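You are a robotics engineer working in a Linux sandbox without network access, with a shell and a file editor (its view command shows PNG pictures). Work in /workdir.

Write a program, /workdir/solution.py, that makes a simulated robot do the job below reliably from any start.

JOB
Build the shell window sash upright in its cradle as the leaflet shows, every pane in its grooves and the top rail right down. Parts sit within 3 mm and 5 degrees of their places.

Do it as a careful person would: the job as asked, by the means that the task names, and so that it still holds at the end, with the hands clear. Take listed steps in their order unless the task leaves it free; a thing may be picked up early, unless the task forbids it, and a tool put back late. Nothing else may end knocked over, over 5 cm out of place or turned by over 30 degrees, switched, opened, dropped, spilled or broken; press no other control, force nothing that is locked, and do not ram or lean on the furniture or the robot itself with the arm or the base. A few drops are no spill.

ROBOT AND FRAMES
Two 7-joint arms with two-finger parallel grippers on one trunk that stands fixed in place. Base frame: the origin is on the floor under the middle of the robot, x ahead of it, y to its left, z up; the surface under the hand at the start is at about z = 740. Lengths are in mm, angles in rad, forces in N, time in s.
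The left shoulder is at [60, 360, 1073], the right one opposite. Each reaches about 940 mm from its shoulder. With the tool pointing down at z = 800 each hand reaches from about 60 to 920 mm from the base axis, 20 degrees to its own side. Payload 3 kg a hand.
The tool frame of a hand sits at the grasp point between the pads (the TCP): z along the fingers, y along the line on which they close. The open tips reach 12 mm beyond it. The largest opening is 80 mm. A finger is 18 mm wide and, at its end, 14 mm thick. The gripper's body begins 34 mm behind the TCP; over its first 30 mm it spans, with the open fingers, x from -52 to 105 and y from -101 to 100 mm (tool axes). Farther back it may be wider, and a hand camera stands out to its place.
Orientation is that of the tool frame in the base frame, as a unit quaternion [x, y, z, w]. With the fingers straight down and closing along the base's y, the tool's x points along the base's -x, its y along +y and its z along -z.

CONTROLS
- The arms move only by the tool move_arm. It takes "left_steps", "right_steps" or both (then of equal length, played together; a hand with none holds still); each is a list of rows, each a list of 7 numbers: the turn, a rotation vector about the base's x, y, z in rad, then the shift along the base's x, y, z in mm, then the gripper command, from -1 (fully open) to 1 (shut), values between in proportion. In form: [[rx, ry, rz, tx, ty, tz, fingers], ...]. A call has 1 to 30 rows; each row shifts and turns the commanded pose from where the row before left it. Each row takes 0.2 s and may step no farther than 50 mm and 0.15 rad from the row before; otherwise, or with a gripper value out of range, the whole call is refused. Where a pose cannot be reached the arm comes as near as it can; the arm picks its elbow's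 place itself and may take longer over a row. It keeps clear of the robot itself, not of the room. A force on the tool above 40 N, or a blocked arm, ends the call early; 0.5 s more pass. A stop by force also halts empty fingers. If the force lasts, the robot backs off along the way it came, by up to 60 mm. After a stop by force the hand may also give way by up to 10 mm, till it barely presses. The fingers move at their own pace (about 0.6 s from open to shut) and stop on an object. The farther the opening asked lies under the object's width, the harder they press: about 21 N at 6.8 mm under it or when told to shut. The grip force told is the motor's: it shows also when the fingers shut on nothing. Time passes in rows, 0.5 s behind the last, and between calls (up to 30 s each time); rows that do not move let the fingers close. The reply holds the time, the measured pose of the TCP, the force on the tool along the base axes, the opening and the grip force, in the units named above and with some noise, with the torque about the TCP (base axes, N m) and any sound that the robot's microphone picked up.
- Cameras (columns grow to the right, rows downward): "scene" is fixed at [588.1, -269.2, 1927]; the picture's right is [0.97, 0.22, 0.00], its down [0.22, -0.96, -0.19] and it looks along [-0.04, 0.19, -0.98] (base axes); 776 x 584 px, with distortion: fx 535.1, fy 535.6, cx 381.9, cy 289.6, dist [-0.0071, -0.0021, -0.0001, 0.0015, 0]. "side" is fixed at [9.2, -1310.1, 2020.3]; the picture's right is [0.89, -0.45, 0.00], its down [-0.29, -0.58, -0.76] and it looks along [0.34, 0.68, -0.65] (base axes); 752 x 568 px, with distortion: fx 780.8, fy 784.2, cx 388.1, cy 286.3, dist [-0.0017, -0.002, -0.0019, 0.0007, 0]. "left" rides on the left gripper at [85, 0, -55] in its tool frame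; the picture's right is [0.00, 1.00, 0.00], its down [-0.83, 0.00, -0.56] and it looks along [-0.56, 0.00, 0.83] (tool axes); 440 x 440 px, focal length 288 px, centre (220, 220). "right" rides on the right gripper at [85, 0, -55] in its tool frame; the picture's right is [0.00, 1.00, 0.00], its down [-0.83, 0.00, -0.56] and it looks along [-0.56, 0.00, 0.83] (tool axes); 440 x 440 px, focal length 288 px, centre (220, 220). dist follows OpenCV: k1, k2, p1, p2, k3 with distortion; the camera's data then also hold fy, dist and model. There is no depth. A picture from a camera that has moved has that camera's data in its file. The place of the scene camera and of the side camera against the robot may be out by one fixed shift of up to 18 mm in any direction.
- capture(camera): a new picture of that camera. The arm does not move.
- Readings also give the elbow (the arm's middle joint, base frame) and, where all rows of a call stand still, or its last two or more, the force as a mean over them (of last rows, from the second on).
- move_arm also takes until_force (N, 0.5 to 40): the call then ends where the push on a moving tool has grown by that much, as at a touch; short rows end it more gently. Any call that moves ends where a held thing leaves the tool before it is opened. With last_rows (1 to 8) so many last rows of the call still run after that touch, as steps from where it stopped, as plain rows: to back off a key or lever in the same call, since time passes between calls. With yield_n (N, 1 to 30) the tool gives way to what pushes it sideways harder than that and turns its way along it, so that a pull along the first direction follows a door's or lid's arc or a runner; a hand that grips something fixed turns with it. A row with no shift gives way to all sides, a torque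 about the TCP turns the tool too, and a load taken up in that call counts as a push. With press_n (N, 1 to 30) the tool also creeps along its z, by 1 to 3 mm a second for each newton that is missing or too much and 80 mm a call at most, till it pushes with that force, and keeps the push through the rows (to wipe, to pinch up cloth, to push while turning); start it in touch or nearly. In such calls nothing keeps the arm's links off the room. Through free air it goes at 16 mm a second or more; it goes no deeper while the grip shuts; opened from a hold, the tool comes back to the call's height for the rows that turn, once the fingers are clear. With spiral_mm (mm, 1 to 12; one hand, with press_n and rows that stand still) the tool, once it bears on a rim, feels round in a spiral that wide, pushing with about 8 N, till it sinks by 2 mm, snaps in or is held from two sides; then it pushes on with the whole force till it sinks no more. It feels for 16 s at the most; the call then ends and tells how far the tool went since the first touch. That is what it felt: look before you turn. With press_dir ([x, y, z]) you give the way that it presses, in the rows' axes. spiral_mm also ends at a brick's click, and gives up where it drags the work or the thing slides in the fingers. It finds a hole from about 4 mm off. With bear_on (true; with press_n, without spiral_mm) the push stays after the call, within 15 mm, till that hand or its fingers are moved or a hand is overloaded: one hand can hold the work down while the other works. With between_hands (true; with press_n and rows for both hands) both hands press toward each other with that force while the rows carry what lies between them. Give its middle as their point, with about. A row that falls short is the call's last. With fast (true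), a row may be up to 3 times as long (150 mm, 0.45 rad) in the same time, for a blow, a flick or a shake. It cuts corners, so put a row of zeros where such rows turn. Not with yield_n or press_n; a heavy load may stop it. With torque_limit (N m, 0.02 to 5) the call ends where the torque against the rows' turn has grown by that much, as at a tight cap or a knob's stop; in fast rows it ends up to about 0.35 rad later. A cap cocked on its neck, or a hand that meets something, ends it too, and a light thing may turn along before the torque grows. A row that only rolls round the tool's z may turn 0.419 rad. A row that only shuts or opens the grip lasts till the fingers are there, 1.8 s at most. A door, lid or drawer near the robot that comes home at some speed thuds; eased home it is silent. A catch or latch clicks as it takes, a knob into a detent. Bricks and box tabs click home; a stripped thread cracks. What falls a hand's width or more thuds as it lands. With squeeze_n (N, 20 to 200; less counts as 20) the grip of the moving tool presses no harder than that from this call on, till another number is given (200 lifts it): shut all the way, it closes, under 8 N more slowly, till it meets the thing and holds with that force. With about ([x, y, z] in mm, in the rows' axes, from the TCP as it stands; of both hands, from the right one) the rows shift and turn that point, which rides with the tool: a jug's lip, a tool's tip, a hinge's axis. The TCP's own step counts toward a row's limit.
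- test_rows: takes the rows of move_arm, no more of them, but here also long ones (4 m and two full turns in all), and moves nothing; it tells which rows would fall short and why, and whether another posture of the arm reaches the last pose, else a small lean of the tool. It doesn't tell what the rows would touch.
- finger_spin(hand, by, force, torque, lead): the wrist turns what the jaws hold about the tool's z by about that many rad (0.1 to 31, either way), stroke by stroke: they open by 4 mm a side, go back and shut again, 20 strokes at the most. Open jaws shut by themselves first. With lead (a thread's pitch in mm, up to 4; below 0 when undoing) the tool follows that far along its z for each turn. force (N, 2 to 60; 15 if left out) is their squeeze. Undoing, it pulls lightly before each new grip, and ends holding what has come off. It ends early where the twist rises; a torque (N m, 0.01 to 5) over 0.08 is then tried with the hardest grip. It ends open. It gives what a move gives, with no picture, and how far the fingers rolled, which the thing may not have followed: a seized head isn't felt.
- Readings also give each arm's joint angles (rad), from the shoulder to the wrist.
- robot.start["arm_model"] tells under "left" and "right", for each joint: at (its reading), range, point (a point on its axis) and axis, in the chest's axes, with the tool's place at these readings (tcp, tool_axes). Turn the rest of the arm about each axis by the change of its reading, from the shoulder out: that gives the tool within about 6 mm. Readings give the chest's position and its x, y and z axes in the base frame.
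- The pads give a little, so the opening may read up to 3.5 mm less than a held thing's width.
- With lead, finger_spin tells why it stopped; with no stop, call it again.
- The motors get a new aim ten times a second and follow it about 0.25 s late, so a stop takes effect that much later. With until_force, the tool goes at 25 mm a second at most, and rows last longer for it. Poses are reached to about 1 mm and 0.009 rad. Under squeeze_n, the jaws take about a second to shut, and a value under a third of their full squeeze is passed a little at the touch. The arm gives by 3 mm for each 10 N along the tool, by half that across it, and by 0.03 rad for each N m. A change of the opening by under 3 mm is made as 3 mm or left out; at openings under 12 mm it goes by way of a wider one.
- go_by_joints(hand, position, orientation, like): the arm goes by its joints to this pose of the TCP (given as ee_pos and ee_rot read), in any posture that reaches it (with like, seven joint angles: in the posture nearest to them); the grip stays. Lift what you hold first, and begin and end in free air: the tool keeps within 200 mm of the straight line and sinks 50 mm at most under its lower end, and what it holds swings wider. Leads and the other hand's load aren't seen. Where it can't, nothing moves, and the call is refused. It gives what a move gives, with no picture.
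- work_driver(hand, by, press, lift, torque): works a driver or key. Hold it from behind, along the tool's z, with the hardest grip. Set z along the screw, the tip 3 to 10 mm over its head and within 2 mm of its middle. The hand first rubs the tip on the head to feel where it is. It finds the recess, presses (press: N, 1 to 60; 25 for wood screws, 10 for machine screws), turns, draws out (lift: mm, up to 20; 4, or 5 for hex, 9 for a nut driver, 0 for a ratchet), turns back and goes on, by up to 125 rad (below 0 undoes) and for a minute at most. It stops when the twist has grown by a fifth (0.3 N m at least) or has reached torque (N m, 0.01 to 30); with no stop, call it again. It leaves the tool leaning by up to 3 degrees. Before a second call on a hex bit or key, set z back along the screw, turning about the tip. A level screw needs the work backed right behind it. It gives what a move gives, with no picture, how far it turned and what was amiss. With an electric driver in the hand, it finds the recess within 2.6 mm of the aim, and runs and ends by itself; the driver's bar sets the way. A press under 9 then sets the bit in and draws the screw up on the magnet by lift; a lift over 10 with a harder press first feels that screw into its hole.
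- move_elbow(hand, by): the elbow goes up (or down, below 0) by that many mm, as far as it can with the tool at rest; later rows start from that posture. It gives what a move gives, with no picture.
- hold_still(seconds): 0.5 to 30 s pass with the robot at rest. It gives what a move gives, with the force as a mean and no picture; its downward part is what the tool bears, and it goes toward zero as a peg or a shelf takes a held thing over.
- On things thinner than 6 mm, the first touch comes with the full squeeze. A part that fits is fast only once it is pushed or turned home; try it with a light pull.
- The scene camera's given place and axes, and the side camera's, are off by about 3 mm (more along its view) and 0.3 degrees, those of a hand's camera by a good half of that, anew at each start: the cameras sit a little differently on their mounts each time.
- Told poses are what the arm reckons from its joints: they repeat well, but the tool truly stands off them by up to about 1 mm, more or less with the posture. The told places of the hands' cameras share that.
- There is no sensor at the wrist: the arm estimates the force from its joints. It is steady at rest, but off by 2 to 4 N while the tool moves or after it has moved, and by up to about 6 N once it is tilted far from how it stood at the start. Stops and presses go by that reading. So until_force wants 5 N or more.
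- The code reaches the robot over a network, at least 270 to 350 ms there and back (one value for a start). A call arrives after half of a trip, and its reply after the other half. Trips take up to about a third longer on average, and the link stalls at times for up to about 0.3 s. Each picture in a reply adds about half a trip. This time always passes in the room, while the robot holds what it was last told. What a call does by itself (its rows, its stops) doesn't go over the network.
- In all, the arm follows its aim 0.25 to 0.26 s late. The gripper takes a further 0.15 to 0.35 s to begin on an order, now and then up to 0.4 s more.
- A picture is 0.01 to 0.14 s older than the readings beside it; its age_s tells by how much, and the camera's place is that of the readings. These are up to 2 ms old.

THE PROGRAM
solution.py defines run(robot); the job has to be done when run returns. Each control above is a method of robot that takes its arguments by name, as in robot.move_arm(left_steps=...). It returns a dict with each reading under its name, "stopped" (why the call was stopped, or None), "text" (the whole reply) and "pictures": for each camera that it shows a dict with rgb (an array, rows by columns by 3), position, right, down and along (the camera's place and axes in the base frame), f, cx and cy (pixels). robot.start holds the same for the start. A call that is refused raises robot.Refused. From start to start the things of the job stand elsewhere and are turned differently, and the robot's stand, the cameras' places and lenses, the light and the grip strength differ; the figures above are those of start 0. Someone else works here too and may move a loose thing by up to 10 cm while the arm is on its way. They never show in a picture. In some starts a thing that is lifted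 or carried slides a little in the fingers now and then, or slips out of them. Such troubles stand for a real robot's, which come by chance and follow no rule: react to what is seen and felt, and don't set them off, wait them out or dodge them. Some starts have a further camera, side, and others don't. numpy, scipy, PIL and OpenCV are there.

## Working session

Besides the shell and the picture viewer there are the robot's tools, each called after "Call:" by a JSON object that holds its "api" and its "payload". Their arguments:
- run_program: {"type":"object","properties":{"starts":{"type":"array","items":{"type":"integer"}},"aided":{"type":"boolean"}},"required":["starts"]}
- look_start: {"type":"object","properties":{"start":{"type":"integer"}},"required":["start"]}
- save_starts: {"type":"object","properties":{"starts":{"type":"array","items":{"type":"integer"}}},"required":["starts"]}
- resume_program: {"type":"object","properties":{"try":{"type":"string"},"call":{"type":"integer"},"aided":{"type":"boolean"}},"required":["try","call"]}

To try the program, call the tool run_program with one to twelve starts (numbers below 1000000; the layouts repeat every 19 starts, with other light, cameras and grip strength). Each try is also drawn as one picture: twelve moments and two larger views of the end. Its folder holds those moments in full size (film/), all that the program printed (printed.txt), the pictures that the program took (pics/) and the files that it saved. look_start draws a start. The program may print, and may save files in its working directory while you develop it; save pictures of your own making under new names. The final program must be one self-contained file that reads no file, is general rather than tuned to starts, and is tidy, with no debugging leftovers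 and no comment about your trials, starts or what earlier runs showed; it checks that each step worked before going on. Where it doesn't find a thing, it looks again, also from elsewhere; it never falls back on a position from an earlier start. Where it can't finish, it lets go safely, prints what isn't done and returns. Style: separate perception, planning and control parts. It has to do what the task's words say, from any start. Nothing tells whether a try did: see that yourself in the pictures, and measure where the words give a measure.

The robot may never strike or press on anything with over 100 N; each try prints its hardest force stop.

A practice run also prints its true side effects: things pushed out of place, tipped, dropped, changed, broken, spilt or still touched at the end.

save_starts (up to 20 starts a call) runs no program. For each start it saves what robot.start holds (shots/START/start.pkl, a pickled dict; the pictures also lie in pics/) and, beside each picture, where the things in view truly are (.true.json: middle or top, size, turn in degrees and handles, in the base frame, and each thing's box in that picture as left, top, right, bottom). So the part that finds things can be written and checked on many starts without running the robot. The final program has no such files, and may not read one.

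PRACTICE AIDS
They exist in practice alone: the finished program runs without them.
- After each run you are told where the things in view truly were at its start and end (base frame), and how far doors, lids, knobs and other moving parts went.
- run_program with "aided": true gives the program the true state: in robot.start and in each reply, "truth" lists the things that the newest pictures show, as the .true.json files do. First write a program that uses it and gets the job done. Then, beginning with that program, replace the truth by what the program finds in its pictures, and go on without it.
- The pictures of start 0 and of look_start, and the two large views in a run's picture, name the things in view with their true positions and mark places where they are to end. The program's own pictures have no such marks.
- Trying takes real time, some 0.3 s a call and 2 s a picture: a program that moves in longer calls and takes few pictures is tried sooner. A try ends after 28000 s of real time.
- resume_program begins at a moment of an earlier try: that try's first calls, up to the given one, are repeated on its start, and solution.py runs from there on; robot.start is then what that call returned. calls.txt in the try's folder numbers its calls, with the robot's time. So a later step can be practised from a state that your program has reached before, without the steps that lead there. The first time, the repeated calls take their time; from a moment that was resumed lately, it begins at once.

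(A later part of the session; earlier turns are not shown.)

```bash
cd /workdir && wc -l src/*.py dev/*.py *.py | tail -40 && cat src/00_head.py src/10_geometry.py src/20_fit.py
```

```text
    19 src/00_head.py
   282 src/10_geometry.py
   195 src/20_fit.py
   172 src/21_find.py
    52 src/22_track.py
   202 src/30_arm.py
   339 src/31_plan.py
   185 src/40_hand.py
   122 src/41_eyes.py
   182 src/42_job.py
    16 dev/a1.py
    69 dev/ba.py
    38 dev/base.py
    22 dev/c1.py
    16 dev/ch.py
    17 dev/col.py
    11 dev/col2.py
    31 dev/collect.py
    12 dev/draw.py
    12 dev/ev.py
    17 dev/f1.py
    81 dev/hook.py
    41 dev/ik1.py
     9 dev/leaf.py
    19 dev/meas.py
    20 dev/mont.py
    22 dev/o1.py
    41 dev/p1.py
    17 dev/p2.py
    11 dev/p3.py
     8 dev/resume.py
    11 dev/sv.py
    14 dev/t1.py
    16 dev/t2.py
    46 dev/t3.py
    20 dev/util.py
  1831 solution.py
  4218 total
"""Builds the shell window sash in its cradle.

The order is the leaflet's: bottom rail, stiles, mullions, lower panes, short
bars, upper panes, top rail.  Lengths are in mm, angles in rad, and a pose is
a 4 x 4 matrix.  The parts of the file:

  geometry    poses, and the shapes of the parts and of the hand
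  perception  finds things in pictures and fits their shapes to edges
  planning    arm kinematics, clearance, grips and paths
  control     moves the arms and works through the job, checking each step
"""
import functools
import itertools

import cv2
import numpy as np
from scipy.spatial import ConvexHull, cKDTree
from scipy.spatial.transform import Rotation


# =============================================================================
# Geometry
# =============================================================================

TABLE = 740.0
SIGNS = (-1, 1)
deg = np.radians
norm = np.linalg.norm


def shift(x=0.0, y=0.0, z=0.0):
    pose = np.eye(4)
    pose[:3, 3] = x, y, z
    return pose


def turn(x=0.0, y=0.0, z=0.0):
    """The pose that turns by this rotation vector."""
    pose = np.eye(4)
    pose[:3, :3] = cv2.Rodrigues(np.array([x, y, z], float))[0]
    return pose


def twist(six):
    return shift(*six[:3]) @ turn(*six[3:])


def inverse(pose):
    back = np.eye(4)
    back[:3, :3] = pose[:3, :3].T
    back[:3, 3] = -pose[:3, :3].T @ pose[:3, 3]
    return back


def apply(pose, points):
    return np.asarray(points, float) @ pose[:3, :3].T + pose[:3, 3]


def rotvec(matrix):
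    return cv2.Rodrigues(np.ascontiguousarray(matrix[:3, :3]))[0].ravel()


def difference(pose, other):
    """Shift and turn from one pose to the other, in the first one's axes."""
    step = inverse(pose) @ other
    return np.r_[step[:3, 3], rotvec(step)]


def heading(pose):
    return np.arctan2(pose[1, 0], pose[0, 0])


def wrap(angle):
    return (angle + np.pi) % (2 * np.pi) - np.pi


def raised(pose, by):
    return shift(z=by) @ pose


DOWN = np.diag([-1.0, 1.0, -1.0, 1.0])
HALF_TURN = turn(z=np.pi)


def corners(xs, ys, zs):
    return np.array(list(itertools.product(xs, ys, zs)), float)


def box(x, y, z):
    return corners((-x, x), (-y, y), (-z, z))


def chain(points):
    return list(zip(points[:-1], points[1:]))


def ring(points):
    return chain(list(points) + [points[0]])


def rectangle(xs, ys, z):
    return ring([(xs[0], ys[0], z), (xs[1], ys[0], z), (xs[1], ys[1], z), (xs[0], ys[1], z)])


def mirrored(things, axes):
    """The point lists together with their mirror images along the named axes."""
    things = [np.array(thing, float) for thing in things]
    for name in axes:
        flip = np.array([-1.0 if name == axis else 1.0 for axis in "xyz"])
        things += [thing * flip for thing in things]
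    return things


def box_edges(xs, ys, zs):
    posts = [((x, y, zs[0]), (x, y, zs[1])) for x in xs for y in ys]
    return rectangle(xs, ys, zs[0]) + rectangle(xs, ys, zs[1]) + posts


class Shape:
    """A thing as convex solids (its bulk) and line segments (its visible edges)."""

    def __init__(self, solids, edges=(), spacing=1.2):
        self.solids = [np.array(solid, float) for solid in solids]
        self.planes = [np.unique(ConvexHull(solid).equations.round(6), axis=0) for solid in self.solids]
        self.corners = np.vstack(self.solids)
        self.low, self.high = self.corners.min(0), self.corners.max(0)
        points, tangents = [np.zeros((0, 3))], [np.zeros((0, 3))]
        for start, end in np.array(edges, float):
            length = norm(end - start)
            count = max(1, int(length / spacing))
            points.append(start + np.outer((np.arange(count) + 0.5) / count, end - start))
            tangents.append(np.tile((end - start) / length, (count, 1)))
        self.points, self.tangents = np.vstack(points), np.vstack(tangents)

    @classmethod
    def joined(cls, members):
        """One shape made of several (shape, pose)."""
        whole = cls([apply(pose, solid) for shape, pose in members for solid in shape.solids])
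        whole.points = np.vstack([apply(pose, shape.points) for shape, pose in members])
        whole.tangents = np.vstack([shape.tangents @ pose[:3, :3].T for shape, pose in members])
        return whole

    def skin(self):
        """Points spread over the surface, finer on a small thing than on a large one."""
        spacing = np.clip(np.sort(self.high - self.low)[1] / 20, 4.0, 12.0)
        points = []
        for solid in self.solids:
            for a, b, c in solid[ConvexHull(solid).simplices]:
                for u in np.linspace(0, 1, int(max(norm(b - a), norm(c - a)) / spacing * 1.5) + 2):
                    points.append(np.linspace(a + u * (b - a), a + u * (c - a), int(u * norm(c - b) / spacing * 1.5) + 2))
        points = np.vstack([self.corners] + points)
        return points[np.unique(np.floor(points / spacing), axis=0, return_index=True)[1]]

    def distance(self, points):
        """About how far points, given in the shape's frame, lie outside it."""
        return np.min([(p[:, :3] @ points.T + p[:, 3:]).max(0) for p in self.planes], axis=0)

    def hides(self, eye, points):
        """Which of the points lie behind the shape as seen from the eye."""
        hidden = np.zeros(len(points), bool)
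        rays = points - eye
        for planes in self.planes:
            height = planes[:, :3] @ eye + planes[:, 3] + 0.08
            slope = rays @ planes[:, :3].T
            slope[np.abs(slope) < 1e-9] = 1e-9
            meet = -height / slope
            enter = np.where(slope < 0, meet, 0).max(1)
            leave = np.where(slope > 0, meet, 1).min(1)
            hidden |= np.maximum(enter, 0) < np.minimum(leave, 1)
        return hidden


# A wooden part's frame: x along it, y across its grooves, z out of a grooved face.
RAIL_HALF = (176.0, 13.0, 14.0)
UPRIGHT_HALF = 93.5
SHOULDER = 66.4
PANE_HALF = 33.0
SLOTS = (-157.0, -76.0, 0.0, 76.0, 157.0)


def rail_shape(mullion=76.0, stile=157.0, short=4.7, long=9.7, across=6.1, mouth=2.55):
    x, y, z = RAIL_HALF
    stops = [short, mullion - short, mullion + short, stile - long, stile + long, x]
    edges = [((0, y, z), (x, y, z)), ((x, y, 0), (x, y, z)), ((x, mouth, z), (x, y, z))]
    edges += [((a, mouth, z), (b, mouth, z)) for a, b in zip(stops[::2], stops[1::2])]
    edges += [((a, across, z), (b, across, z)) for a, b in zip([0] + stops[1:-1:2], stops[::2])]
    edges += [((a, mouth, z), (a, across, z)) for a in stops[:-1]]
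    return Shape([box(x, y, z)], mirrored(edges, "xyz"), 1.5)


def upright_shape(y, z, tenon_z, grooves, tenon_y=6.05, taper=6.0, lead=2.4, groove=1.6, flare=3.7):
    neck, tip_y, tip_z = UPRIGHT_HALF - taper, tenon_y - lead, tenon_z - lead
    edges = chain([(0, y, z), (SHOULDER, y, z), (SHOULDER, y, 0)])
    edges += chain([(SHOULDER, tenon_y, tenon_z), (neck, tenon_y, tenon_z), (UPRIGHT_HALF, tip_y, tip_z)])
    edges += chain([(UPRIGHT_HALF, 0, tip_z), (UPRIGHT_HALF, tip_y, tip_z), (UPRIGHT_HALF, tip_y, 0)])
    grooved = chain([(0, groove, z), (SHOULDER - 7, groove, z), (SHOULDER, flare, z), (SHOULDER, y, z)])
    plain = [((SHOULDER, 0, -z), (SHOULDER, y, -z))]
    faces = mirrored(grooved, "xyz") if grooves == 2 else mirrored(grooved + plain, "xy")
    core = np.vstack([box(neck, tenon_y, tenon_z), box(UPRIGHT_HALF, tip_y, tip_z)])
    return Shape([box(SHOULDER, y, z), core], mirrored(edges, "xyz") + faces)


def bar_shape(x=29.7, y=10.0, z=7.0, mouth=2.6):
    edges = chain([(0, y, z), (x, y, z), (x, y, 0)]) + chain([(0, mouth, z), (x, mouth, z), (x, y, z)])
    return Shape([box(x, y, z), box(32.6, 1.0, 3.5)], mirrored(edges, "xyz"), 0.9)


def pane_shape(half=PANE_HALF, clip=1.6):
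    """A pane's frame: x and z along its edges, y out of its face.  It is too thin to show two outlines."""
    outline = np.array([(0, 0, half), (half - clip, 0, half), (half, 0, half - clip), (half, 0, 0)])
    return Shape([np.vstack(mirrored([outline + (0, 0.05, 0)], "xyz"))], mirrored(chain(outline), "xz"))


def cradle_shape(x=198.5, y=42.5, floor=15.0, top=35.0, stop=176.6, cheek=115.4, gap=13.3, outer=30.0, lead=3.0):
    """The cradle's frame: on the table under its middle, x along it."""
    edges = chain([(0, y, floor), (x, y, floor), (x, 0, floor)]) + chain([(0, y, 0), (x, y, 0), (x, 0, 0)])
    edges += [((x, y, 0), (x, y, floor))]
    edges += chain([(x, 0, top), (x, outer, top), (stop + lead, outer, top), (stop + lead, 0, top)])
    edges += rectangle((cheek, stop), (gap + lead, outer), top)
    edges += chain([(x, outer, top), (x, outer, floor), (cheek, outer, floor), (cheek, outer, top)])
    edges += chain([(cheek, outer, floor), (cheek, gap, floor), (cheek, gap, top - 5), (stop, gap, top - 5)])
    cheeks = np.vstack([corners((cheek, stop), (gap, outer), (floor, top - 5)),
                        corners((cheek, stop), (gap + lead, outer), (top,))])
    ends = np.vstack([corners((stop, x), (-outer, outer), (floor, top - 5)),
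                      corners((stop + lead, x), (-outer, outer), (top,))])
    solids = [corners((-x, x), (-y, y), (0, floor))] + mirrored([cheeks], "xy") + mirrored([ends], "x")
    return Shape(solids, mirrored(edges, "xy"), 1.5)


def rack_shape(x=90.0, y=106.0, top=20.0):
    """The rack's frame: on the table under its middle, x along its slots."""
    spans = (-x, x), (-y, y), (0, top)
    return Shape([corners(*spans)], box_edges(*spans), 2.0)


def leaflet_shape(y=210.0, foot=195.0, lean=149.0, low=9.0, top=268.0):
    """The leaflet's frame: on the table under the middle of its lower edge, x away from the robot."""
    board = [(0, -y, low), (0, y, low), (lean, y, top), (lean, -y, top)]
    solids = [np.vstack([board, np.add(board, (4, 0, -2))]), corners((0, foot), (-y, y), (0, 4))]
    return Shape(solids, ring(board), 4.0)


SHAPES = {
    "rail": rail_shape(),
    "stile": upright_shape(13.0, 13.0, 9.7, grooves=1),
    "mullion": upright_shape(10.0, 8.0, 4.7, grooves=2),
    "bar": bar_shape(),
    "pane": pane_shape(),
    "cradle": cradle_shape(),
    "rack": rack_shape(),
    "leaflet": leaflet_shape(),
    "margin": Shape([corners((-900, -600), (-380, 330), (0, 50))]),
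}
RACK_SLOTS = [shift(x, y, 6.0 + PANE_HALF) for x in (-44, 44) for y in (-84, -28, 28, 84)]


class Thing:
    """A part or a fixture, where it is believed to be."""

    def __init__(self, kind, pose):
        self.kind, self.shape, self.pose = kind, SHAPES[kind], pose

    @property
    def centre(self):
        return self.pose[:3, 3]

    @property
    def top(self):
        return apply(self.pose, self.shape.corners)[:, 2].max()


def screens_of(things, but=None):
    return [(thing.shape, thing.pose) for thing in things if thing is not but]


def finger_solids(opening):
    """Both fingers in the tool frame, a little oversized."""
    inner = opening / 2
    tip = np.vstack([corners((-9.5, 9.5), (inner, inner + 14), (-5.5, 10)), corners((-7.5, 7.5), (inner, inner + 14), (12.2,))])
    stem = np.vstack([corners((-10, 10), (inner + 6, inner + 14), (-5,)),
                      corners((-11, 11), (inner + 12, inner + 27), (-16, -36))])
    root = corners((-11, 11), (inner, inner + 27), (-21, -36))
    return mirrored([tip, stem, root], "y")


@functools.lru_cache(maxsize=None)
def fingers_shape(opening):
    return Shape(finger_solids(opening))


@functools.lru_cache(maxsize=None)
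def hand_shape(opening):
    """The gripper with its fingers, its camera and the wrist behind it, in the tool frame."""
    body = np.vstack([corners((-22, 22), (-101, 101), (-34,)), corners((-33, 33), (-103, 103), (-90, -100))])
    plug = corners((-53, -27), (-17, 17), (-76, -37))
    camera = [(x, y, z) for x, z in ((73, -61), (97, -45), (113, -66), (88, -81)) for y in (-15, 15)]
    bracket = [(x, y, z) for x, z in ((85, -64), (90, -78), (30, -97), (30, -84)) for y in (-12, 12)]
    flange = corners((-35, 35), (-92, 102), (-100, -152))
    housing = [(54 * np.cos(a), 54 * np.sin(a), z) for a in np.arange(8) * np.pi / 4 + np.pi / 8 for z in (-100, -292)]
    return Shape(finger_solids(opening) + [body, plug, camera, bracket, flange, housing])

# =============================================================================
# Perception: pictures and the fitting of shapes to their edges
# =============================================================================

CAMERA_IN_TOOL = shift(85, 0, -55) @ turn(y=-np.arctan2(0.5607, 0.828)) @ turn(z=np.pi / 2)


class View:
    """A picture, the pose of its camera, and what stands in front of the lens."""

    def __init__(self, picture, mount=np.eye(4), opening=None):
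        told = np.eye(4)
        told[:3] = np.column_stack([picture[key] for key in ("right", "down", "along", "position")])
        told[:3, :3] = Rotation.from_matrix(told[:3, :3]).as_matrix()
        self.pose = told @ mount
        self.tool = told @ inverse(CAMERA_IN_TOOL)
        self.focal = np.array([picture["f"], picture.get("fy", picture["f"])])
        self.centre = np.array([picture["cx"], picture["cy"]]) - 0.5
        self.rgb = picture["rgb"].astype(np.float32)
        self.smooth = cv2.GaussianBlur(self.rgb, (0, 0), 0.6)
        self.size = np.array(self.rgb.shape[1::-1])
        self.screens = [] if opening is None else [(fingers_shape(round(opening)), self.tool)]

    @property
    def eye(self):
        return self.pose[:3, 3]

    def move(self, correction):
        """Corrects the camera's pose, and with it that of the hand that bears it."""
        self.screens = [(shape, correction @ pose if pose is self.tool else pose) for shape, pose in self.screens]
        self.pose, self.tool = correction @ self.pose, correction @ self.tool

    def project(self, points):
        local = apply(inverse(self.pose), points)
        return local[..., :2] / np.maximum(local[..., 2:], 1.0) * self.focal + self.centre

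    def rays(self, pixels):
        flat = (np.asarray(pixels, float) - self.centre) / self.focal
        return np.concatenate([flat, np.ones_like(flat[..., :1])], -1) @ self.pose[:3, :3].T

    def on_level(self, pixels, z):
        rays = self.rays(pixels)
        return self.eye + rays * ((z - self.eye[2]) / np.minimum(rays[..., 2:], -1e-3))

    def sees(self, points, screens=(), border=3):
        """Which points are in the picture and behind none of the (shape, pose) screens."""
        pixels = self.project(points)
        seen = ((pixels > border) & (pixels < self.size - 1 - border)).all(1)
        seen &= (points - self.eye) @ self.pose[:3, 2] > 10
        for shape, pose in list(screens) + self.screens:
            if seen.any():
                back = inverse(pose)
                seen[seen] = ~shape.hides(apply(back, self.eye), apply(back, points[seen]))
        return seen

    def clear(self, screens=()):
        """An image that is 0 on the screens and along the border, and rises to 1 off them."""
        mask = np.ones(self.rgb.shape[:2], np.uint8)
        for shape, pose in list(screens) + self.screens:
            for solid in shape.solids:
                solid = apply(pose, solid)
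                if ((solid - self.eye) @ self.pose[:3, 2]).max() > 10:
                    outline = np.clip(self.project(solid), -20000, 20000).astype(np.int32)
                    cv2.fillConvexPoly(mask, cv2.convexHull(outline), 0)
        mask[[0, -1]] = mask[:, [0, -1]] = 0
        return np.clip((cv2.distanceTransform(mask, cv2.DIST_L2, 3) - 3) / 20, 0, 1)

    def sample(self, image, pixels):
        pixels = pixels.astype(np.float32)
        return cv2.remap(image, pixels[..., 0], pixels[..., 1], cv2.INTER_LINEAR, borderMode=cv2.BORDER_REPLICATE)


class Probes:
    """Short scans across the edges that a shape at a pose should show in a view."""

    STEP = 0.5

    def __init__(self, shape, pose, view, screens, reach):
        points = apply(pose, shape.points)
        keep = np.flatnonzero(view.sees(points, [(shape, pose)] + list(screens)))
        pixels = view.project(points[keep])
        along = view.project(points[keep] + 0.2 * shape.tangents[keep] @ pose[:3, :3].T) - pixels
        along /= norm(along, axis=1, keepdims=True) + 1e-9
        normals = along[:, ::-1] * (1, -1)
        chosen = self.uncrowded(pixels, normals)
        self.local, self.pixels, self.normals = shape.points[keep][chosen], pixels[chosen], normals[chosen]
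        self.count = len(chosen)
        self.offsets = np.arange(-reach, reach + 0.01, self.STEP)
        self.slopes = np.zeros((self.count, 6))
        self.strength = np.zeros((self.count, len(self.offsets)), np.float32)
        if self.count:
            for axis, size in enumerate((0.1, 0.1, 0.1, 0.001, 0.001, 0.001)):
                moved = view.project(apply(pose @ twist(np.eye(6)[axis] * size), self.local))
                self.slopes[:, axis] = ((moved - self.pixels) * self.normals).sum(1) / size
            self.strength = self.scan(view, along[chosen])

    @staticmethod
    def uncrowded(pixels, normals):
        """Spread out probes that have no second edge running close beside them."""
        if not len(pixels):
            return np.zeros(0, int)
        first, second = cKDTree(pixels).query_pairs(3.0, output_type="ndarray").T
        gap = np.abs(((pixels[first] - pixels[second]) * normals[first]).sum(1))
        close = (gap > 0.8) & (gap < 2.2) & (np.abs((normals[first] * normals[second]).sum(1)) > 0.9)
        free = np.setdiff1d(np.arange(len(pixels)), np.r_[first[close], second[close]])
        return free[np.unique((pixels[free] / 2.5).astype(int), axis=0, return_index=True)[1]]

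    def scan(self, view, along):
        """The relative change of colour across the edge, at each offset."""
        steps = np.arange(-2, len(self.offsets) + 2) * self.STEP + self.offsets[0]
        line = self.pixels[:, None] + steps[:, None] * self.normals[:, None]
        colour = sum(view.sample(view.smooth, line + side * along[:, None]) for side in (-1.2, 0, 1.2)) / 3
        change = norm(colour[:, 3:-1] - colour[:, 1:-3], axis=2)
        return change / (0.25 * cv2.blur(colour.mean(2), (9, 1))[:, 2:-2] + 25)


class Fit:
    """Where a shape was found, and how well the pictures bear that out."""

    def __init__(self, pose, support=0.0, count=0, spread=None):
        self.pose, self.support, self.count, self.spread = pose, support, count, spread

    def good(self, support=0.55, count=25):
        return self.support >= support and self.count >= count


def edge_peaks(strength):
    """Edge candidates along the scans: their weights and their sub-step offsets."""
    left, middle, right = strength[:, :-2], strength[:, 1:-1], strength[:, 2:]
    nearby = cv2.dilate(strength, np.ones((1, 11), np.uint8))[:, 1:-1]
    peak = (middle > left) & (middle >= right) & (middle > 0.055) & (middle > 0.4 * nearby)
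    weight = np.where(peak, middle / (middle + 0.12), 0).astype(np.float32)
    fraction = np.where(peak, 0.5 * (left - right) / np.minimum(left - 2 * middle + right, -1e-6), 0)
    return np.pad(weight, ((0, 0), (1, 1))), np.pad(fraction, ((0, 0), (1, 1)))


def best_shift(slopes, weight, sigma):
    """Searches, coarse to fine, for the change of pose that puts most probes on edges."""
    rng = np.random.default_rng(0)
    some = rng.permutation(len(slopes))[:400]
    slopes, weight = slopes[some], weight[some]
    middle, rows = weight.shape[1] // 2, np.arange(len(some))
    pixel = 1 / (np.sqrt((slopes ** 2).mean(0)) + 1e-6)
    tries = np.vstack([np.zeros(6), rng.normal(size=(3000, 6)) * sigma * 1.3])
    for blur in (2.5, 1.6, 1.0, 0.7):
        taps = np.exp(-0.5 * (np.arange(-12, 13) * Probes.STEP / blur) ** 2)
        padded = np.pad(weight, ((0, 0), (12, 12)))
        field = np.max([tap * padded[:, k:k + weight.shape[1]] for k, tap in enumerate(taps)], axis=0)
        index = np.clip(np.rint(tries @ slopes.T / Probes.STEP).astype(int) + middle, 0, 2 * middle)
        score = field[rows, index].mean(1) - 0.002 * ((tries / (sigma + 1e-9)) ** 2).sum(1)
        best = tries[np.argsort(-score)[:60]]
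        jitter = rng.normal(size=(1200, 6)) * np.minimum(0.5 * sigma, 0.5 * blur * pixel)
        tries = np.vstack([best, np.repeat(best, 20, axis=0) + jitter])
    return best[0]


def match_edges(probes):
    """The offset of the nearest edge at each probe, and its weight (0 for none)."""
    weight, fraction = edge_peaks(np.vstack([p.strength for p in probes]))
    offsets = probes[0].offsets
    pick = (weight * np.exp(-0.5 * (offsets / 1.3) ** 2)).argmax(1)
    rows = np.arange(len(pick))
    return offsets[pick] + fraction[rows, pick] * Probes.STEP, weight[rows, pick]


def fit_shape(shape, guess, sigma, views, screens=(), search=True):
    """Fits a shape to edges.  sigma: how far off the guess may be, in its own axes (mm, degrees)."""
    sigma = np.r_[sigma[:3], deg(sigma[3:])].astype(float)

    def probe(pose, reach):
        return [Probes(shape, pose, view, screens, reach) for view in views]

    pose = guess
    probes = probe(pose, 3)
    if sum(p.count for p in probes) < 8:
        return Fit(guess)
    if search:
        swing = np.sqrt(((np.vstack([p.slopes for p in probes]) * sigma) ** 2).sum(1))
        probes = probe(pose, int(np.clip(3 * np.percentile(swing, 90), 4, 45)))
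        weight = edge_peaks(np.vstack([p.strength for p in probes]))[0]
        pose = pose @ twist(best_shift(np.vstack([p.slopes for p in probes]), weight, sigma))
    prior = np.diag(1 / (sigma + 1e-6) ** 2)
    for scale in (1.2, 0.8, 0.6, 0.5, 0.5):
        probes = probe(pose, 4)
        slopes = np.vstack([p.slopes for p in probes])
        if len(slopes) < 8:
            return Fit(guess)
        miss, weight = match_edges(probes)
        trust = 0.5 * weight / (1 + (miss / scale) ** 2) ** 2
        normal = slopes.T @ (slopes * trust[:, None]) + prior
        pose = pose @ twist(np.linalg.solve(normal, slopes.T @ (trust * miss) - prior @ difference(guess, pose)))
    support = np.mean((weight > 0) & (np.abs(miss) < 0.9))
    return Fit(pose, support, len(slopes), np.sqrt(np.diag(np.linalg.inv(normal))))
```

```bash
cd /workdir && cat src/21_find.py src/22_track.py
```

```text
def camera_mount(picture, opening):
    """How a hand's camera sits off its told place, from where it sees the open fingers."""
    edges = np.array([
        [(10.86, 13.03, -4.01), (10.95, 12.88, 7.99)], [(11.03, 7.99, -3.99), (10.74, 8.02, 8.01)],
        [(7.78, 8.8, 11.0), (7.77, 12.5, 10.94)], [(7.65, 1.01, 10.75), (7.9, 7.5, 10.87)],
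        [(-8.75, 0.51, -5.01), (-8.85, 6.5, -5.13)], [(8.0, 6.68, -6.84), (-8.0, 6.75, -6.75)],
        [(10.78, 13.99, -6.22), (11.81, 18.44, -14.23)], [(-6.73, 6.61, -6.33), (-7.14, 11.95, -16.35)],
        [(11.53, 5.72, -6.42), (11.6, 12.35, -16.42)]])
    fingers = Shape([box(0.01, 0.01, 0.01)], mirrored(edges + (0, opening / 2, 0), "y"), 0.7)
    view = View(picture)
    fit = fit_shape(fingers, view.tool, (2, 2, 2, 0.15, 0.15, 0.15), [view])
    return inverse(CAMERA_IN_TOOL) @ inverse(fit.pose) @ view.tool @ CAMERA_IN_TOOL if fit.good() else np.eye(4)


# =============================================================================
# Perception: finding things on the table
# =============================================================================

WORK_AREA = (250.0, -720.0), (1020.0, 620.0)


def warmth(rgb):
    """High on the sash's wood, against the table and the grey fixtures."""
    return np.log(np.maximum(rgb[..., 0] - 0.6 * rgb[..., 1] - 0.4 * rgb[..., 2], 0) + 8)


def paleness(rgb):
    """High on the grey fixtures and the leaflet, against the table and the wood."""
    return np.log(np.maximum(rgb[..., 2] - 0.45 * rgb[..., 0], 0) + 8)


def box_pairs(x, y):
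    """Points just inside a rectangle's outline, and their partners just outside it."""
    inset = min(0.5 * y, 7.0)
    along = np.linspace(-1, 1, int(np.clip(x / 11, 4, 10))) * (x - 8)
    across = np.linspace(-1, 1, 3) * (y - inset)
    inner = [(a, s * (y - inset)) for a in along for s in SIGNS] + [(s * (x - 7), a) for a in across for s in SIGNS]
    outer = [(a, s * (y + 8)) for a in along for s in SIGNS] + [(s * (x + 8), a) for a in across for s in SIGNS]
    return np.array([inner, outer])


class Chart:
    """One measure of colour from several views, laid onto a level plane."""

    CELL = 3.0

    def __init__(self, views, measure, area, z, screens=()):
        self.low = np.array(area[0], float)
        xs, ys = (np.arange(a, b, self.CELL) for a, b in zip(*area))
        self.points = np.stack([*np.meshgrid(xs, ys, indexing="ij"), np.full((len(xs), len(ys)), z)], -1)
        total, weight = np.zeros((2, len(xs), len(ys)))
        for view in views:
            rays, pixels = self.points - view.eye, view.project(self.points)
            trust = view.sample(view.clear(screens), pixels) * (rays @ view.pose[:3, 2] > 20)
            trust *= (rays[..., 2] / norm(rays, axis=2)) ** 6 * (view.focal[0] / rays[..., 2]) ** 4
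            total += trust * view.sample(measure(cv2.GaussianBlur(view.rgb, (0, 0), 1.0)), pixels)
            weight += trust
        self.value = np.where(weight > 1e-5, total / (weight + 1e-12), np.nan).astype(np.float32)

    def blank(self, thing, margin=4.0):
        """Forgets what lies within a thing's outline."""
        cells = (apply(thing.pose, thing.shape.corners)[:, 1::-1] - self.low[::-1]) / self.CELL
        outline = cv2.convexHull(np.rint(cells).astype(np.int32))
        mask = np.zeros(self.value.shape, np.uint8)
        cv2.fillConvexPoly(mask, outline, 1)
        cv2.polylines(mask, [outline], True, 1, int(2 * margin / self.CELL) + 1)
        self.value[mask > 0] = np.nan

    def outlines(self, pairs, headings, contrast, least=0.35):
        """Level poses at which the inner points of the pairs outshine the outer ones, best first."""
        pad = int(norm(pairs, axis=2).max() / self.CELL) + 2
        padded = np.pad(self.value / contrast, pad, constant_values=np.nan)
        rows, columns = self.value.shape
        best, best_heading = np.zeros((2, rows, columns), np.float32)
        for angle in headings:
            cells = np.rint(pairs @ turn(z=angle)[:2, :2].T / self.CELL).astype(int) + pad
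            score = np.zeros_like(best)
            for (i, j), (k, m) in zip(*cells):
                step = padded[i:i + rows, j:j + columns] - padded[k:k + rows, m:m + columns]
                cv2.patchNaNs(step, 0.1)
                score += np.tanh(step)
            best_heading[score > best] = angle
            best = np.maximum(best, score)
        peaks = np.argwhere((best >= cv2.dilate(best, np.ones((7, 7), np.uint8))) & (best > least * pairs.shape[1]))
        peaks = sorted(map(tuple, peaks), key=lambda cell: -best[cell])
        return [shift(*self.points[cell][:2], TABLE) @ turn(z=float(best_heading[cell])) for cell in peaks]


def level_sigma(pose, slide, spin, lift=0.5):
    """The sigma of a thing that rests on one face: it slides and spins only."""
    up = np.abs(pose[2, :3]) > 0.7
    return np.r_[np.where(up, lift, slide), np.where(up, spin, 0.1)]


def find_fixtures(views):
    """The leaflet, the cradle and the rack, as far as they are found."""
    chart = Chart(views, paleness, WORK_AREA, TABLE + 13)
    edge = np.linspace(-195, 195, 10)
    leaflet = np.array([[(9, y) for y in edge] + [(x, s * 198) for x in (8, 16, 24) for s in SIGNS],
                        [(-10, y) for y in edge] + [(x, s * 232) for x in (8, 16, 24) for s in SIGNS]])
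    found = {}
    for kind, pairs, headings, contrast in (("leaflet", leaflet, np.arange(-20, 21, 2), 1.5),
                                            ("cradle", box_pairs(198, 42), np.arange(60, 121, 2), 0.4),
                                            ("rack", box_pairs(90, 106), np.arange(0, 180, 3), 0.4)):
        screens = screens_of(found.values())
        guesses = chart.outlines(pairs, deg(headings), contrast)[:3]
        fits = [fit_shape(SHAPES[kind], guess, level_sigma(guess, 5, 1.5), views, screens) for guess in guesses]
        fit = max(fits, key=lambda one: one.support, default=None)
        if fit and fit.good(0.35):
            found[kind] = Thing(kind, spot_of(fit.pose))
            chart.blank(found[kind])
    return found


def shows_groove(shape, pose, views, screens):
    """Whether a dark line runs along the middle of a lying part's upper face."""
    along = np.linspace(-1, 1, 30) * 0.85 * min(shape.high[0], 65)
    dips = []
    for view in views:
        points = apply(pose, corners(along, np.linspace(-6, 6, 13), shape.high[2:]))
        seen = view.sees(points, screens).reshape(30, 13).all(1)
        if seen.sum() > 8:
            profile = np.median(view.sample(view.smooth[..., 0], view.project(points).reshape(30, 13, 2))[seen], axis=0)
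            dips.append(profile[3:-3].min() / min(profile[:4].max(), profile[-4:].max()))
    return min(dips, default=0.0) < 0.9


def fit_lying(kind, spot, views, screens, slide=4.0):
    """Fits a wooden part as lying at a spot of the table, with a groove up or else a side."""
    shape = SHAPES[kind]
    spin = np.degrees(0.4 * slide / shape.high[0]) + 1
    guess = raised(spot, shape.high[2])
    fit = fit_shape(shape, guess, level_sigma(guess, slide, spin), views, screens)
    if not shows_groove(shape, fit.pose, views, screens):
        guess = raised(spot, shape.high[1]) @ turn(x=np.pi / 2)
        fit = max(fit, fit_shape(shape, guess, level_sigma(guess, slide, spin), views, screens), key=lambda f: f.support)
    return fit


def spot_of(pose):
    return shift(*pose[:2, 3], TABLE) @ turn(z=heading(pose))


def find_wood(views, wanted, known, area=WORK_AREA):
    """Finds wooden parts of the wanted kinds (a list, with repeats) apart from the known things."""
    wanted, found = list(wanted), []
    tall = [thing for thing in known if thing.top > TABLE + 60]
    chart = Chart(views, warmth, area, TABLE + 17, screens_of(tall))
    for thing in known:
        if thing not in tall:
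            chart.blank(thing, 0 if thing.kind in ("cradle", "rack") else 4)
    for kinds, half, step in ((("rail",), (176, 13), 2), (("stile", "mullion"), (93, 11), 4), (("bar",), (30, 10), 12)):
        if not set(kinds) & set(wanted):
            continue
        tried, fits = [], []
        for spot in chart.outlines(box_pairs(*half), deg(np.arange(0, 180, step)), 0.6):
            if len(tried) < sum(map(wanted.count, kinds)) + 2 and not any(overlaps(spot, other, half) for other in tried):
                tried.append(spot)
                fits += [(kind, fit_lying(kind, spot, views, screens_of(known + found))) for kind in kinds if kind in wanted]
        for kind, fit in sorted(fits, key=lambda pair: -pair[1].support):
            if kind in wanted and fit.good(0.5, 20) and not any(overlaps(fit.pose, other.pose, half) for other in found):
                wanted.remove(kind)
                found.append(Thing(kind, fit.pose))
                chart.blank(found[-1])
    return found


def overlaps(pose, other, half):
    along, across = np.abs((pose[:2, 3] - other[:2, 3]) @ turn(z=heading(other))[:2, :2])
    return along < 1.5 * half[0] and across < 14


# =============================================================================
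# Perception: a closer look at things whose place is about known
# =============================================================================

def upright_pane(pose):
    """A pane that leans in the rack as it will hang in the fingers: plumb under its top edge."""
    return shift(*apply(pose, (0, 0, PANE_HALF))) @ turn(z=heading(pose)) @ shift(z=-PANE_HALF)


def look_closer(thing, views, things, slide=2.5):
    """Fits a loose part again near where it is believed to be."""
    screens = screens_of(things, thing)
    if thing.kind == "pane":
        fit = fit_shape(thing.shape, thing.pose, (2, 1.5, 0.4, 1.5, 0.2, 0.5), views, screens)
        fit.pose = upright_pane(fit.pose)
        return fit
    spin = np.degrees(0.4 * slide / thing.shape.high[0]) + 1
    return fit_shape(thing.shape, thing.pose, level_sigma(thing.pose, slide, spin), views, screens)


def fit_held(part, guess, tool, views, screens):
    """Fits a part in a hand, which can only have slid and turned between the flat pads."""
    across = np.abs(guess[:3, :3].T @ tool[:3, 1]) > 0.7

    def fit(pose, slide, some):
        return fit_shape(part.shape, pose, np.r_[np.where(across, 1.0, slide), np.where(across, 0.8 * slide, 0.4)], some, screens)

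    fits = [fit(guess, 2.0, views), fit(fit(guess, 7.0, views[:1]).pose, 1.5, views)]
    return max(fits, key=lambda one: one.support * one.count ** 0.3)


def align_view(view, sash, pose, screens):
    """Sets a view's camera right against the sash.  Tells whether that worked."""
    fit = fit_shape(sash, pose, (1.5, 1.5, 1.5, 0.15, 0.15, 0.2), [view], screens)
    if fit.good(0.5, 80):
        view.move(pose @ inverse(fit.pose))
    return fit.good(0.5, 80)


def height_above(shape, goal, most, view, screens):
    """How far the highest end of a part stands above its place; None if it is not seen on the way there."""
    up, across = np.abs(goal[2, :3]) > 0.7, np.arange(3) == 1
    sigma = np.r_[np.where(up, 3.0, 0.6), np.where(across, 1.0, 0.2)]
    fits = [fit_shape(shape, goal, sigma, [view], screens)]
    if not fits[0].good(0.75, 12):
        fits += [fit_shape(shape, raised(goal, by), sigma, [view], screens) for by in np.arange(8, most, 8)]
    fit = max(fits, key=lambda one: one.support * one.count ** 0.3)
    if not fit.good(0.55, 12):
        return None
    return (apply(fit.pose, shape.corners) - apply(goal, shape.corners))[:, 2].max()
```

```bash
cd /workdir && cat src/30_arm.py
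```

```text
# =============================================================================
# Planning: the arms and the room they have
# =============================================================================

SIDES = ("left", "right")
OUTWARD = {"left": 1, "right": -1}


def other_side(side):
    return "left" if side == "right" else "right"


def tool_pose(position, yaw=0.0, tilt=0.0):
    """The tool pointing down, then tilted so that its camera rises, then turned about the vertical."""
    return shift(*position) @ turn(z=yaw) @ turn(y=tilt) @ DOWN


def yaw_of(tool):
    return np.arctan2(-tool[0, 1], tool[1, 1])


class Arm:
    """The kinematics of one arm."""

    MARGIN = 0.1
    BALLS = np.array([75.0] * 4 + [68.0] * 4 + [55.0] * 2)

    def __init__(self, start, side):
        model = start["arm_model"][side]
        chest = np.array(start["chest position"])
        self.at = np.array(model["at"])
        self.low, self.high = np.array(model["range"]).T
        self.low[3], self.low[5] = 0.5, -0.2
        self.axes = np.array(model["axis"]) / norm(model["axis"], axis=1, keepdims=True)
        self.points = np.array(model["point"]) + chest
        self.home = shift(*(chest + model["tcp"]))
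        self.home[:3, :3] = Rotation.from_matrix(np.array(model["tool_axes"]).T).as_matrix()
        self.twists = np.zeros((7, 4, 4))
        self.twists[:, :3, :3] = np.cross(np.eye(3), self.axes[:, None])
        self.twists[:, :3, 3] = np.cross(self.points, self.axes)
        self.squares = self.twists @ self.twists

    def forward(self, joints):
        """The tool's pose, and each joint's axis and place."""
        angles = (joints - self.at)[:, None, None]
        frames = np.eye(4) + np.sin(angles) * self.twists + (1 - np.cos(angles)) * self.squares
        for k in range(1, 7):
            frames[k] = frames[k - 1] @ frames[k]
        axes = np.einsum("kij,kj->ki", frames[:, :3, :3], self.axes)
        points = np.einsum("kij,kj->ki", frames[:, :3, :3], self.points) + frames[:, :3, 3]
        return frames[6] @ self.home, axes, points

    def settle(self, joints, target, free, rounds):
        """Turns the free joints as little as may be till the tool is at the target; None if it can't."""
        joints = joints.copy()
        for _ in range(rounds):
            tool, axes, points = self.forward(joints)
            error = np.r_[(target[:3, 3] - tool[:3, 3]) / 1000, rotvec(target[:3, :3] @ tool[:3, :3].T)]
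            if norm(error) < 1e-3:
                return joints
            arms = (tool[:3, 3] - points) / 1000
            slopes = np.hstack([axes[:, [1, 2, 0]] * arms[:, [2, 0, 1]] - axes[:, [2, 0, 1]] * arms[:, [1, 2, 0]], axes])[free]
            step = slopes @ np.linalg.solve(slopes.T @ slopes + 1e-5 * np.eye(6), error)
            joints[free] += step * min(1.0, 0.5 / np.abs(step).max())
        return None

    def slack(self, joints):
        """How far the joints are from their nearest stop."""
        return -1.0 if joints is None else np.min(np.minimum(joints - self.low, self.high - joints) - self.MARGIN)

    def posture(self, target):
        """The joints, elbow up, that put the tool at the target; None if it is out of reach."""
        reach = target[:3, 3] - 207 * target[:3, 2] - self.points[0]
        if norm(reach) > 810:
            return None
        bearing = np.arctan2(reach[1], reach[0])
        guess = np.array([bearing * self.axes[0, 2], 0.2, 0.0, 2.0, 0.0, 0.9, wrap(bearing - yaw_of(target))])
        joints = self.settle(guess, target, [0, 1, 3, 4, 5, 6], 16)
        if joints is not None:
            middle = (self.low[6] + self.high[6]) / 2
            joints[6] = middle + wrap(joints[6] - middle)
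        return joints if self.slack(joints) > 0 else None

    def track(self, joints, poses):
        """The joints that the arm takes along the poses; None if it would run into a stop."""
        least, track = min(self.slack(joints) - 0.02, 0.0), []
        for pose in poses:
            previous, joints = joints, self.settle(joints, pose, slice(None), 5)
            if self.slack(joints) < least or np.abs(joints - previous).max() > 0.45:
                return None
            track.append(joints)
        return track

    def balls(self, joints):
        """The middles of the balls that hold the arm from its shoulder to its wrist."""
        _, axes, points = self.forward(joints)
        shoulder, elbow, wrist = points[[0, 3, 4]]
        return np.vstack([np.linspace(shoulder, elbow, 4), np.linspace(elbow, wrist, 5)[1:],
                          wrist + 45 * axes[5], wrist - 45 * axes[5]])


class Room:
    """What a hand has to keep clear of: things, the table, the wall and the other arm."""

    FAR = 40.0

    def __init__(self, things, wall, other_hand=None, other_balls=None):
        self.clouds = [apply(thing.pose, thing.shape.skin) for thing in things]
        if other_hand is not None:
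            self.clouds.append(apply(other_hand, hand_shape(80).skin))
        self.lows = np.array([cloud.min(0) for cloud in self.clouds])
        self.highs = np.array([cloud.max(0) for cloud in self.clouds])
        self.wall, self.other_balls = wall, other_balls

    def tall(self):
        points = np.vstack(self.clouds)
        return cKDTree(np.vstack([points[points[:, 2] > TABLE + 40], (0, 0, 0)]))

    def gap(self, shape, pose, table=True):
        """The room left round a shape.  The table counts as a little lower than it is."""
        outline = apply(pose, shape.corners)
        low, high = outline.min(0), outline.max(0)
        gap = min(self.FAR, self.wall - high[0], low[2] - TABLE + 5 if table else self.FAR)
        near = np.flatnonzero(((self.lows < high + gap) & (self.highs > low - gap)).all(1))
        back = inverse(pose)
        if len(near):
            points = np.vstack([self.clouds[k] for k in near])
            points = points[((points > low - gap) & (points < high + gap)).all(1)]
            gap = shape.distance(apply(back, points)).min(initial=gap)
        if self.other_balls is not None:
            gap = min(gap, (shape.distance(apply(back, self.other_balls)) - Arm.BALLS).min())
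        return gap

    def arm_gap(self, balls):
        gaps = np.minimum(self.tall.query(balls, distance_upper_bound=130)[0], balls[:, 2] - TABLE - 40)
        gaps = np.minimum(gaps, self.wall - balls[:, 0])
        if self.other_balls is not None:
            gaps = np.minimum(gaps, (norm(balls[:, None] - self.other_balls, axis=2) - Arm.BALLS).min(1))
        return (gaps - Arm.BALLS).min()


def line(start, end, step=40.0, swing=0.13, long_way=False):
    """Poses from the start (left out) to the end; the turn about the vertical may go the long way round."""
    yaw = wrap(yaw_of(end) - yaw_of(start))
    yaw -= 2 * np.pi * np.sign(yaw) * long_way
    lean = rotvec(inverse(start) @ turn(z=-yaw) @ end)
    count = int(max(norm(end[:3, 3] - start[:3, 3]) / step, (abs(yaw) + norm(lean)) / swing)) + 1
    poses = []
    for share in np.arange(1, count + 1) / count:
        poses.append(turn(z=share * yaw) @ start @ turn(*(share * lean)))
        poses[-1][:3, 3] = start[:3, 3] + share * (end[:3, 3] - start[:3, 3])
    return poses


def moved_to(pose, x=None, y=None, z=None):
    pose = pose.copy()
    pose[:3, 3] = [old if new is None else new for old, new in zip(pose[:3, 3], (x, y, z))]
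    return pose


def routes(start, end, lane):
    """Chains of poses from the start to the end: over the top, or along the lane in front of the sash."""
    chains = []
    for rise in (0, 40, 90, 150, 220, 300):
        height = max(start[2, 3], end[2, 3]) + rise
        up, down = moved_to(start, z=height), moved_to(end, z=height)
        near = raised(end, 10)
        chains += [[up, down], [up, moved_to(up, x=lane), moved_to(down, x=lane), down],
                   [up, moved_to(down, x=lane), down], [up, moved_to(up, x=lane), down],
                   [up, moved_to(down, x=lane), moved_to(near, x=lane), near],
                   [up, moved_to(up, x=lane), moved_to(down, x=lane), moved_to(near, x=lane), near],
                   [raised(start, rise), raised(end, rise)]]
    chains = [[start] + middle + [end] for middle in chains]
    return sorted(chains, key=lambda poses: sum(norm((b - a)[:3, 3]) + 20 for a, b in chain(poses)))


def find_route(arm, joints, start, end, room, bodies, lane):
    """Poses that take the tool to the end with the bodies, (shape, pose in the tool), clear of the room."""
    def gap(pose):
        return min(room.gap(shape, pose @ place) for shape, place in bodies)

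    tight = [min(gap(pose) - 1.5, 4.0) for pose in (start, end)]
    for wide, long_way in itertools.product((18.0, 9.0), (False, True)):
        for points in routes(start, end, lane):
            poses, needs = [], []
            for a, b in chain(points):
                if norm(a - b) > 0.01:
                    turning = abs(wrap(yaw_of(b) - yaw_of(a))) > 0.3
                    leg = line(a, b, long_way=long_way and turning)
                    straight = norm((a - b)[:3, :3]) < 0.01
                    leaving = straight and norm((b - start)[:2, 3]) < 1
                    arriving = straight and norm((a - end)[1:3, 3]) < 11 or straight and norm((a - end)[:2, 3]) < 1
                    poses += leg + leg[-1:]
                    needs += [tight[0] if leaving else tight[1] if arriving else wide] * (len(leg) + 1)
            if all(gap(pose) >= need for pose, need in zip(poses, needs)):
                track = arm.track(joints, poses)
                if track is not None and all(room.arm_gap(arm.balls(q)) > wide / 2 for q in track):
                    return poses
    return None
```

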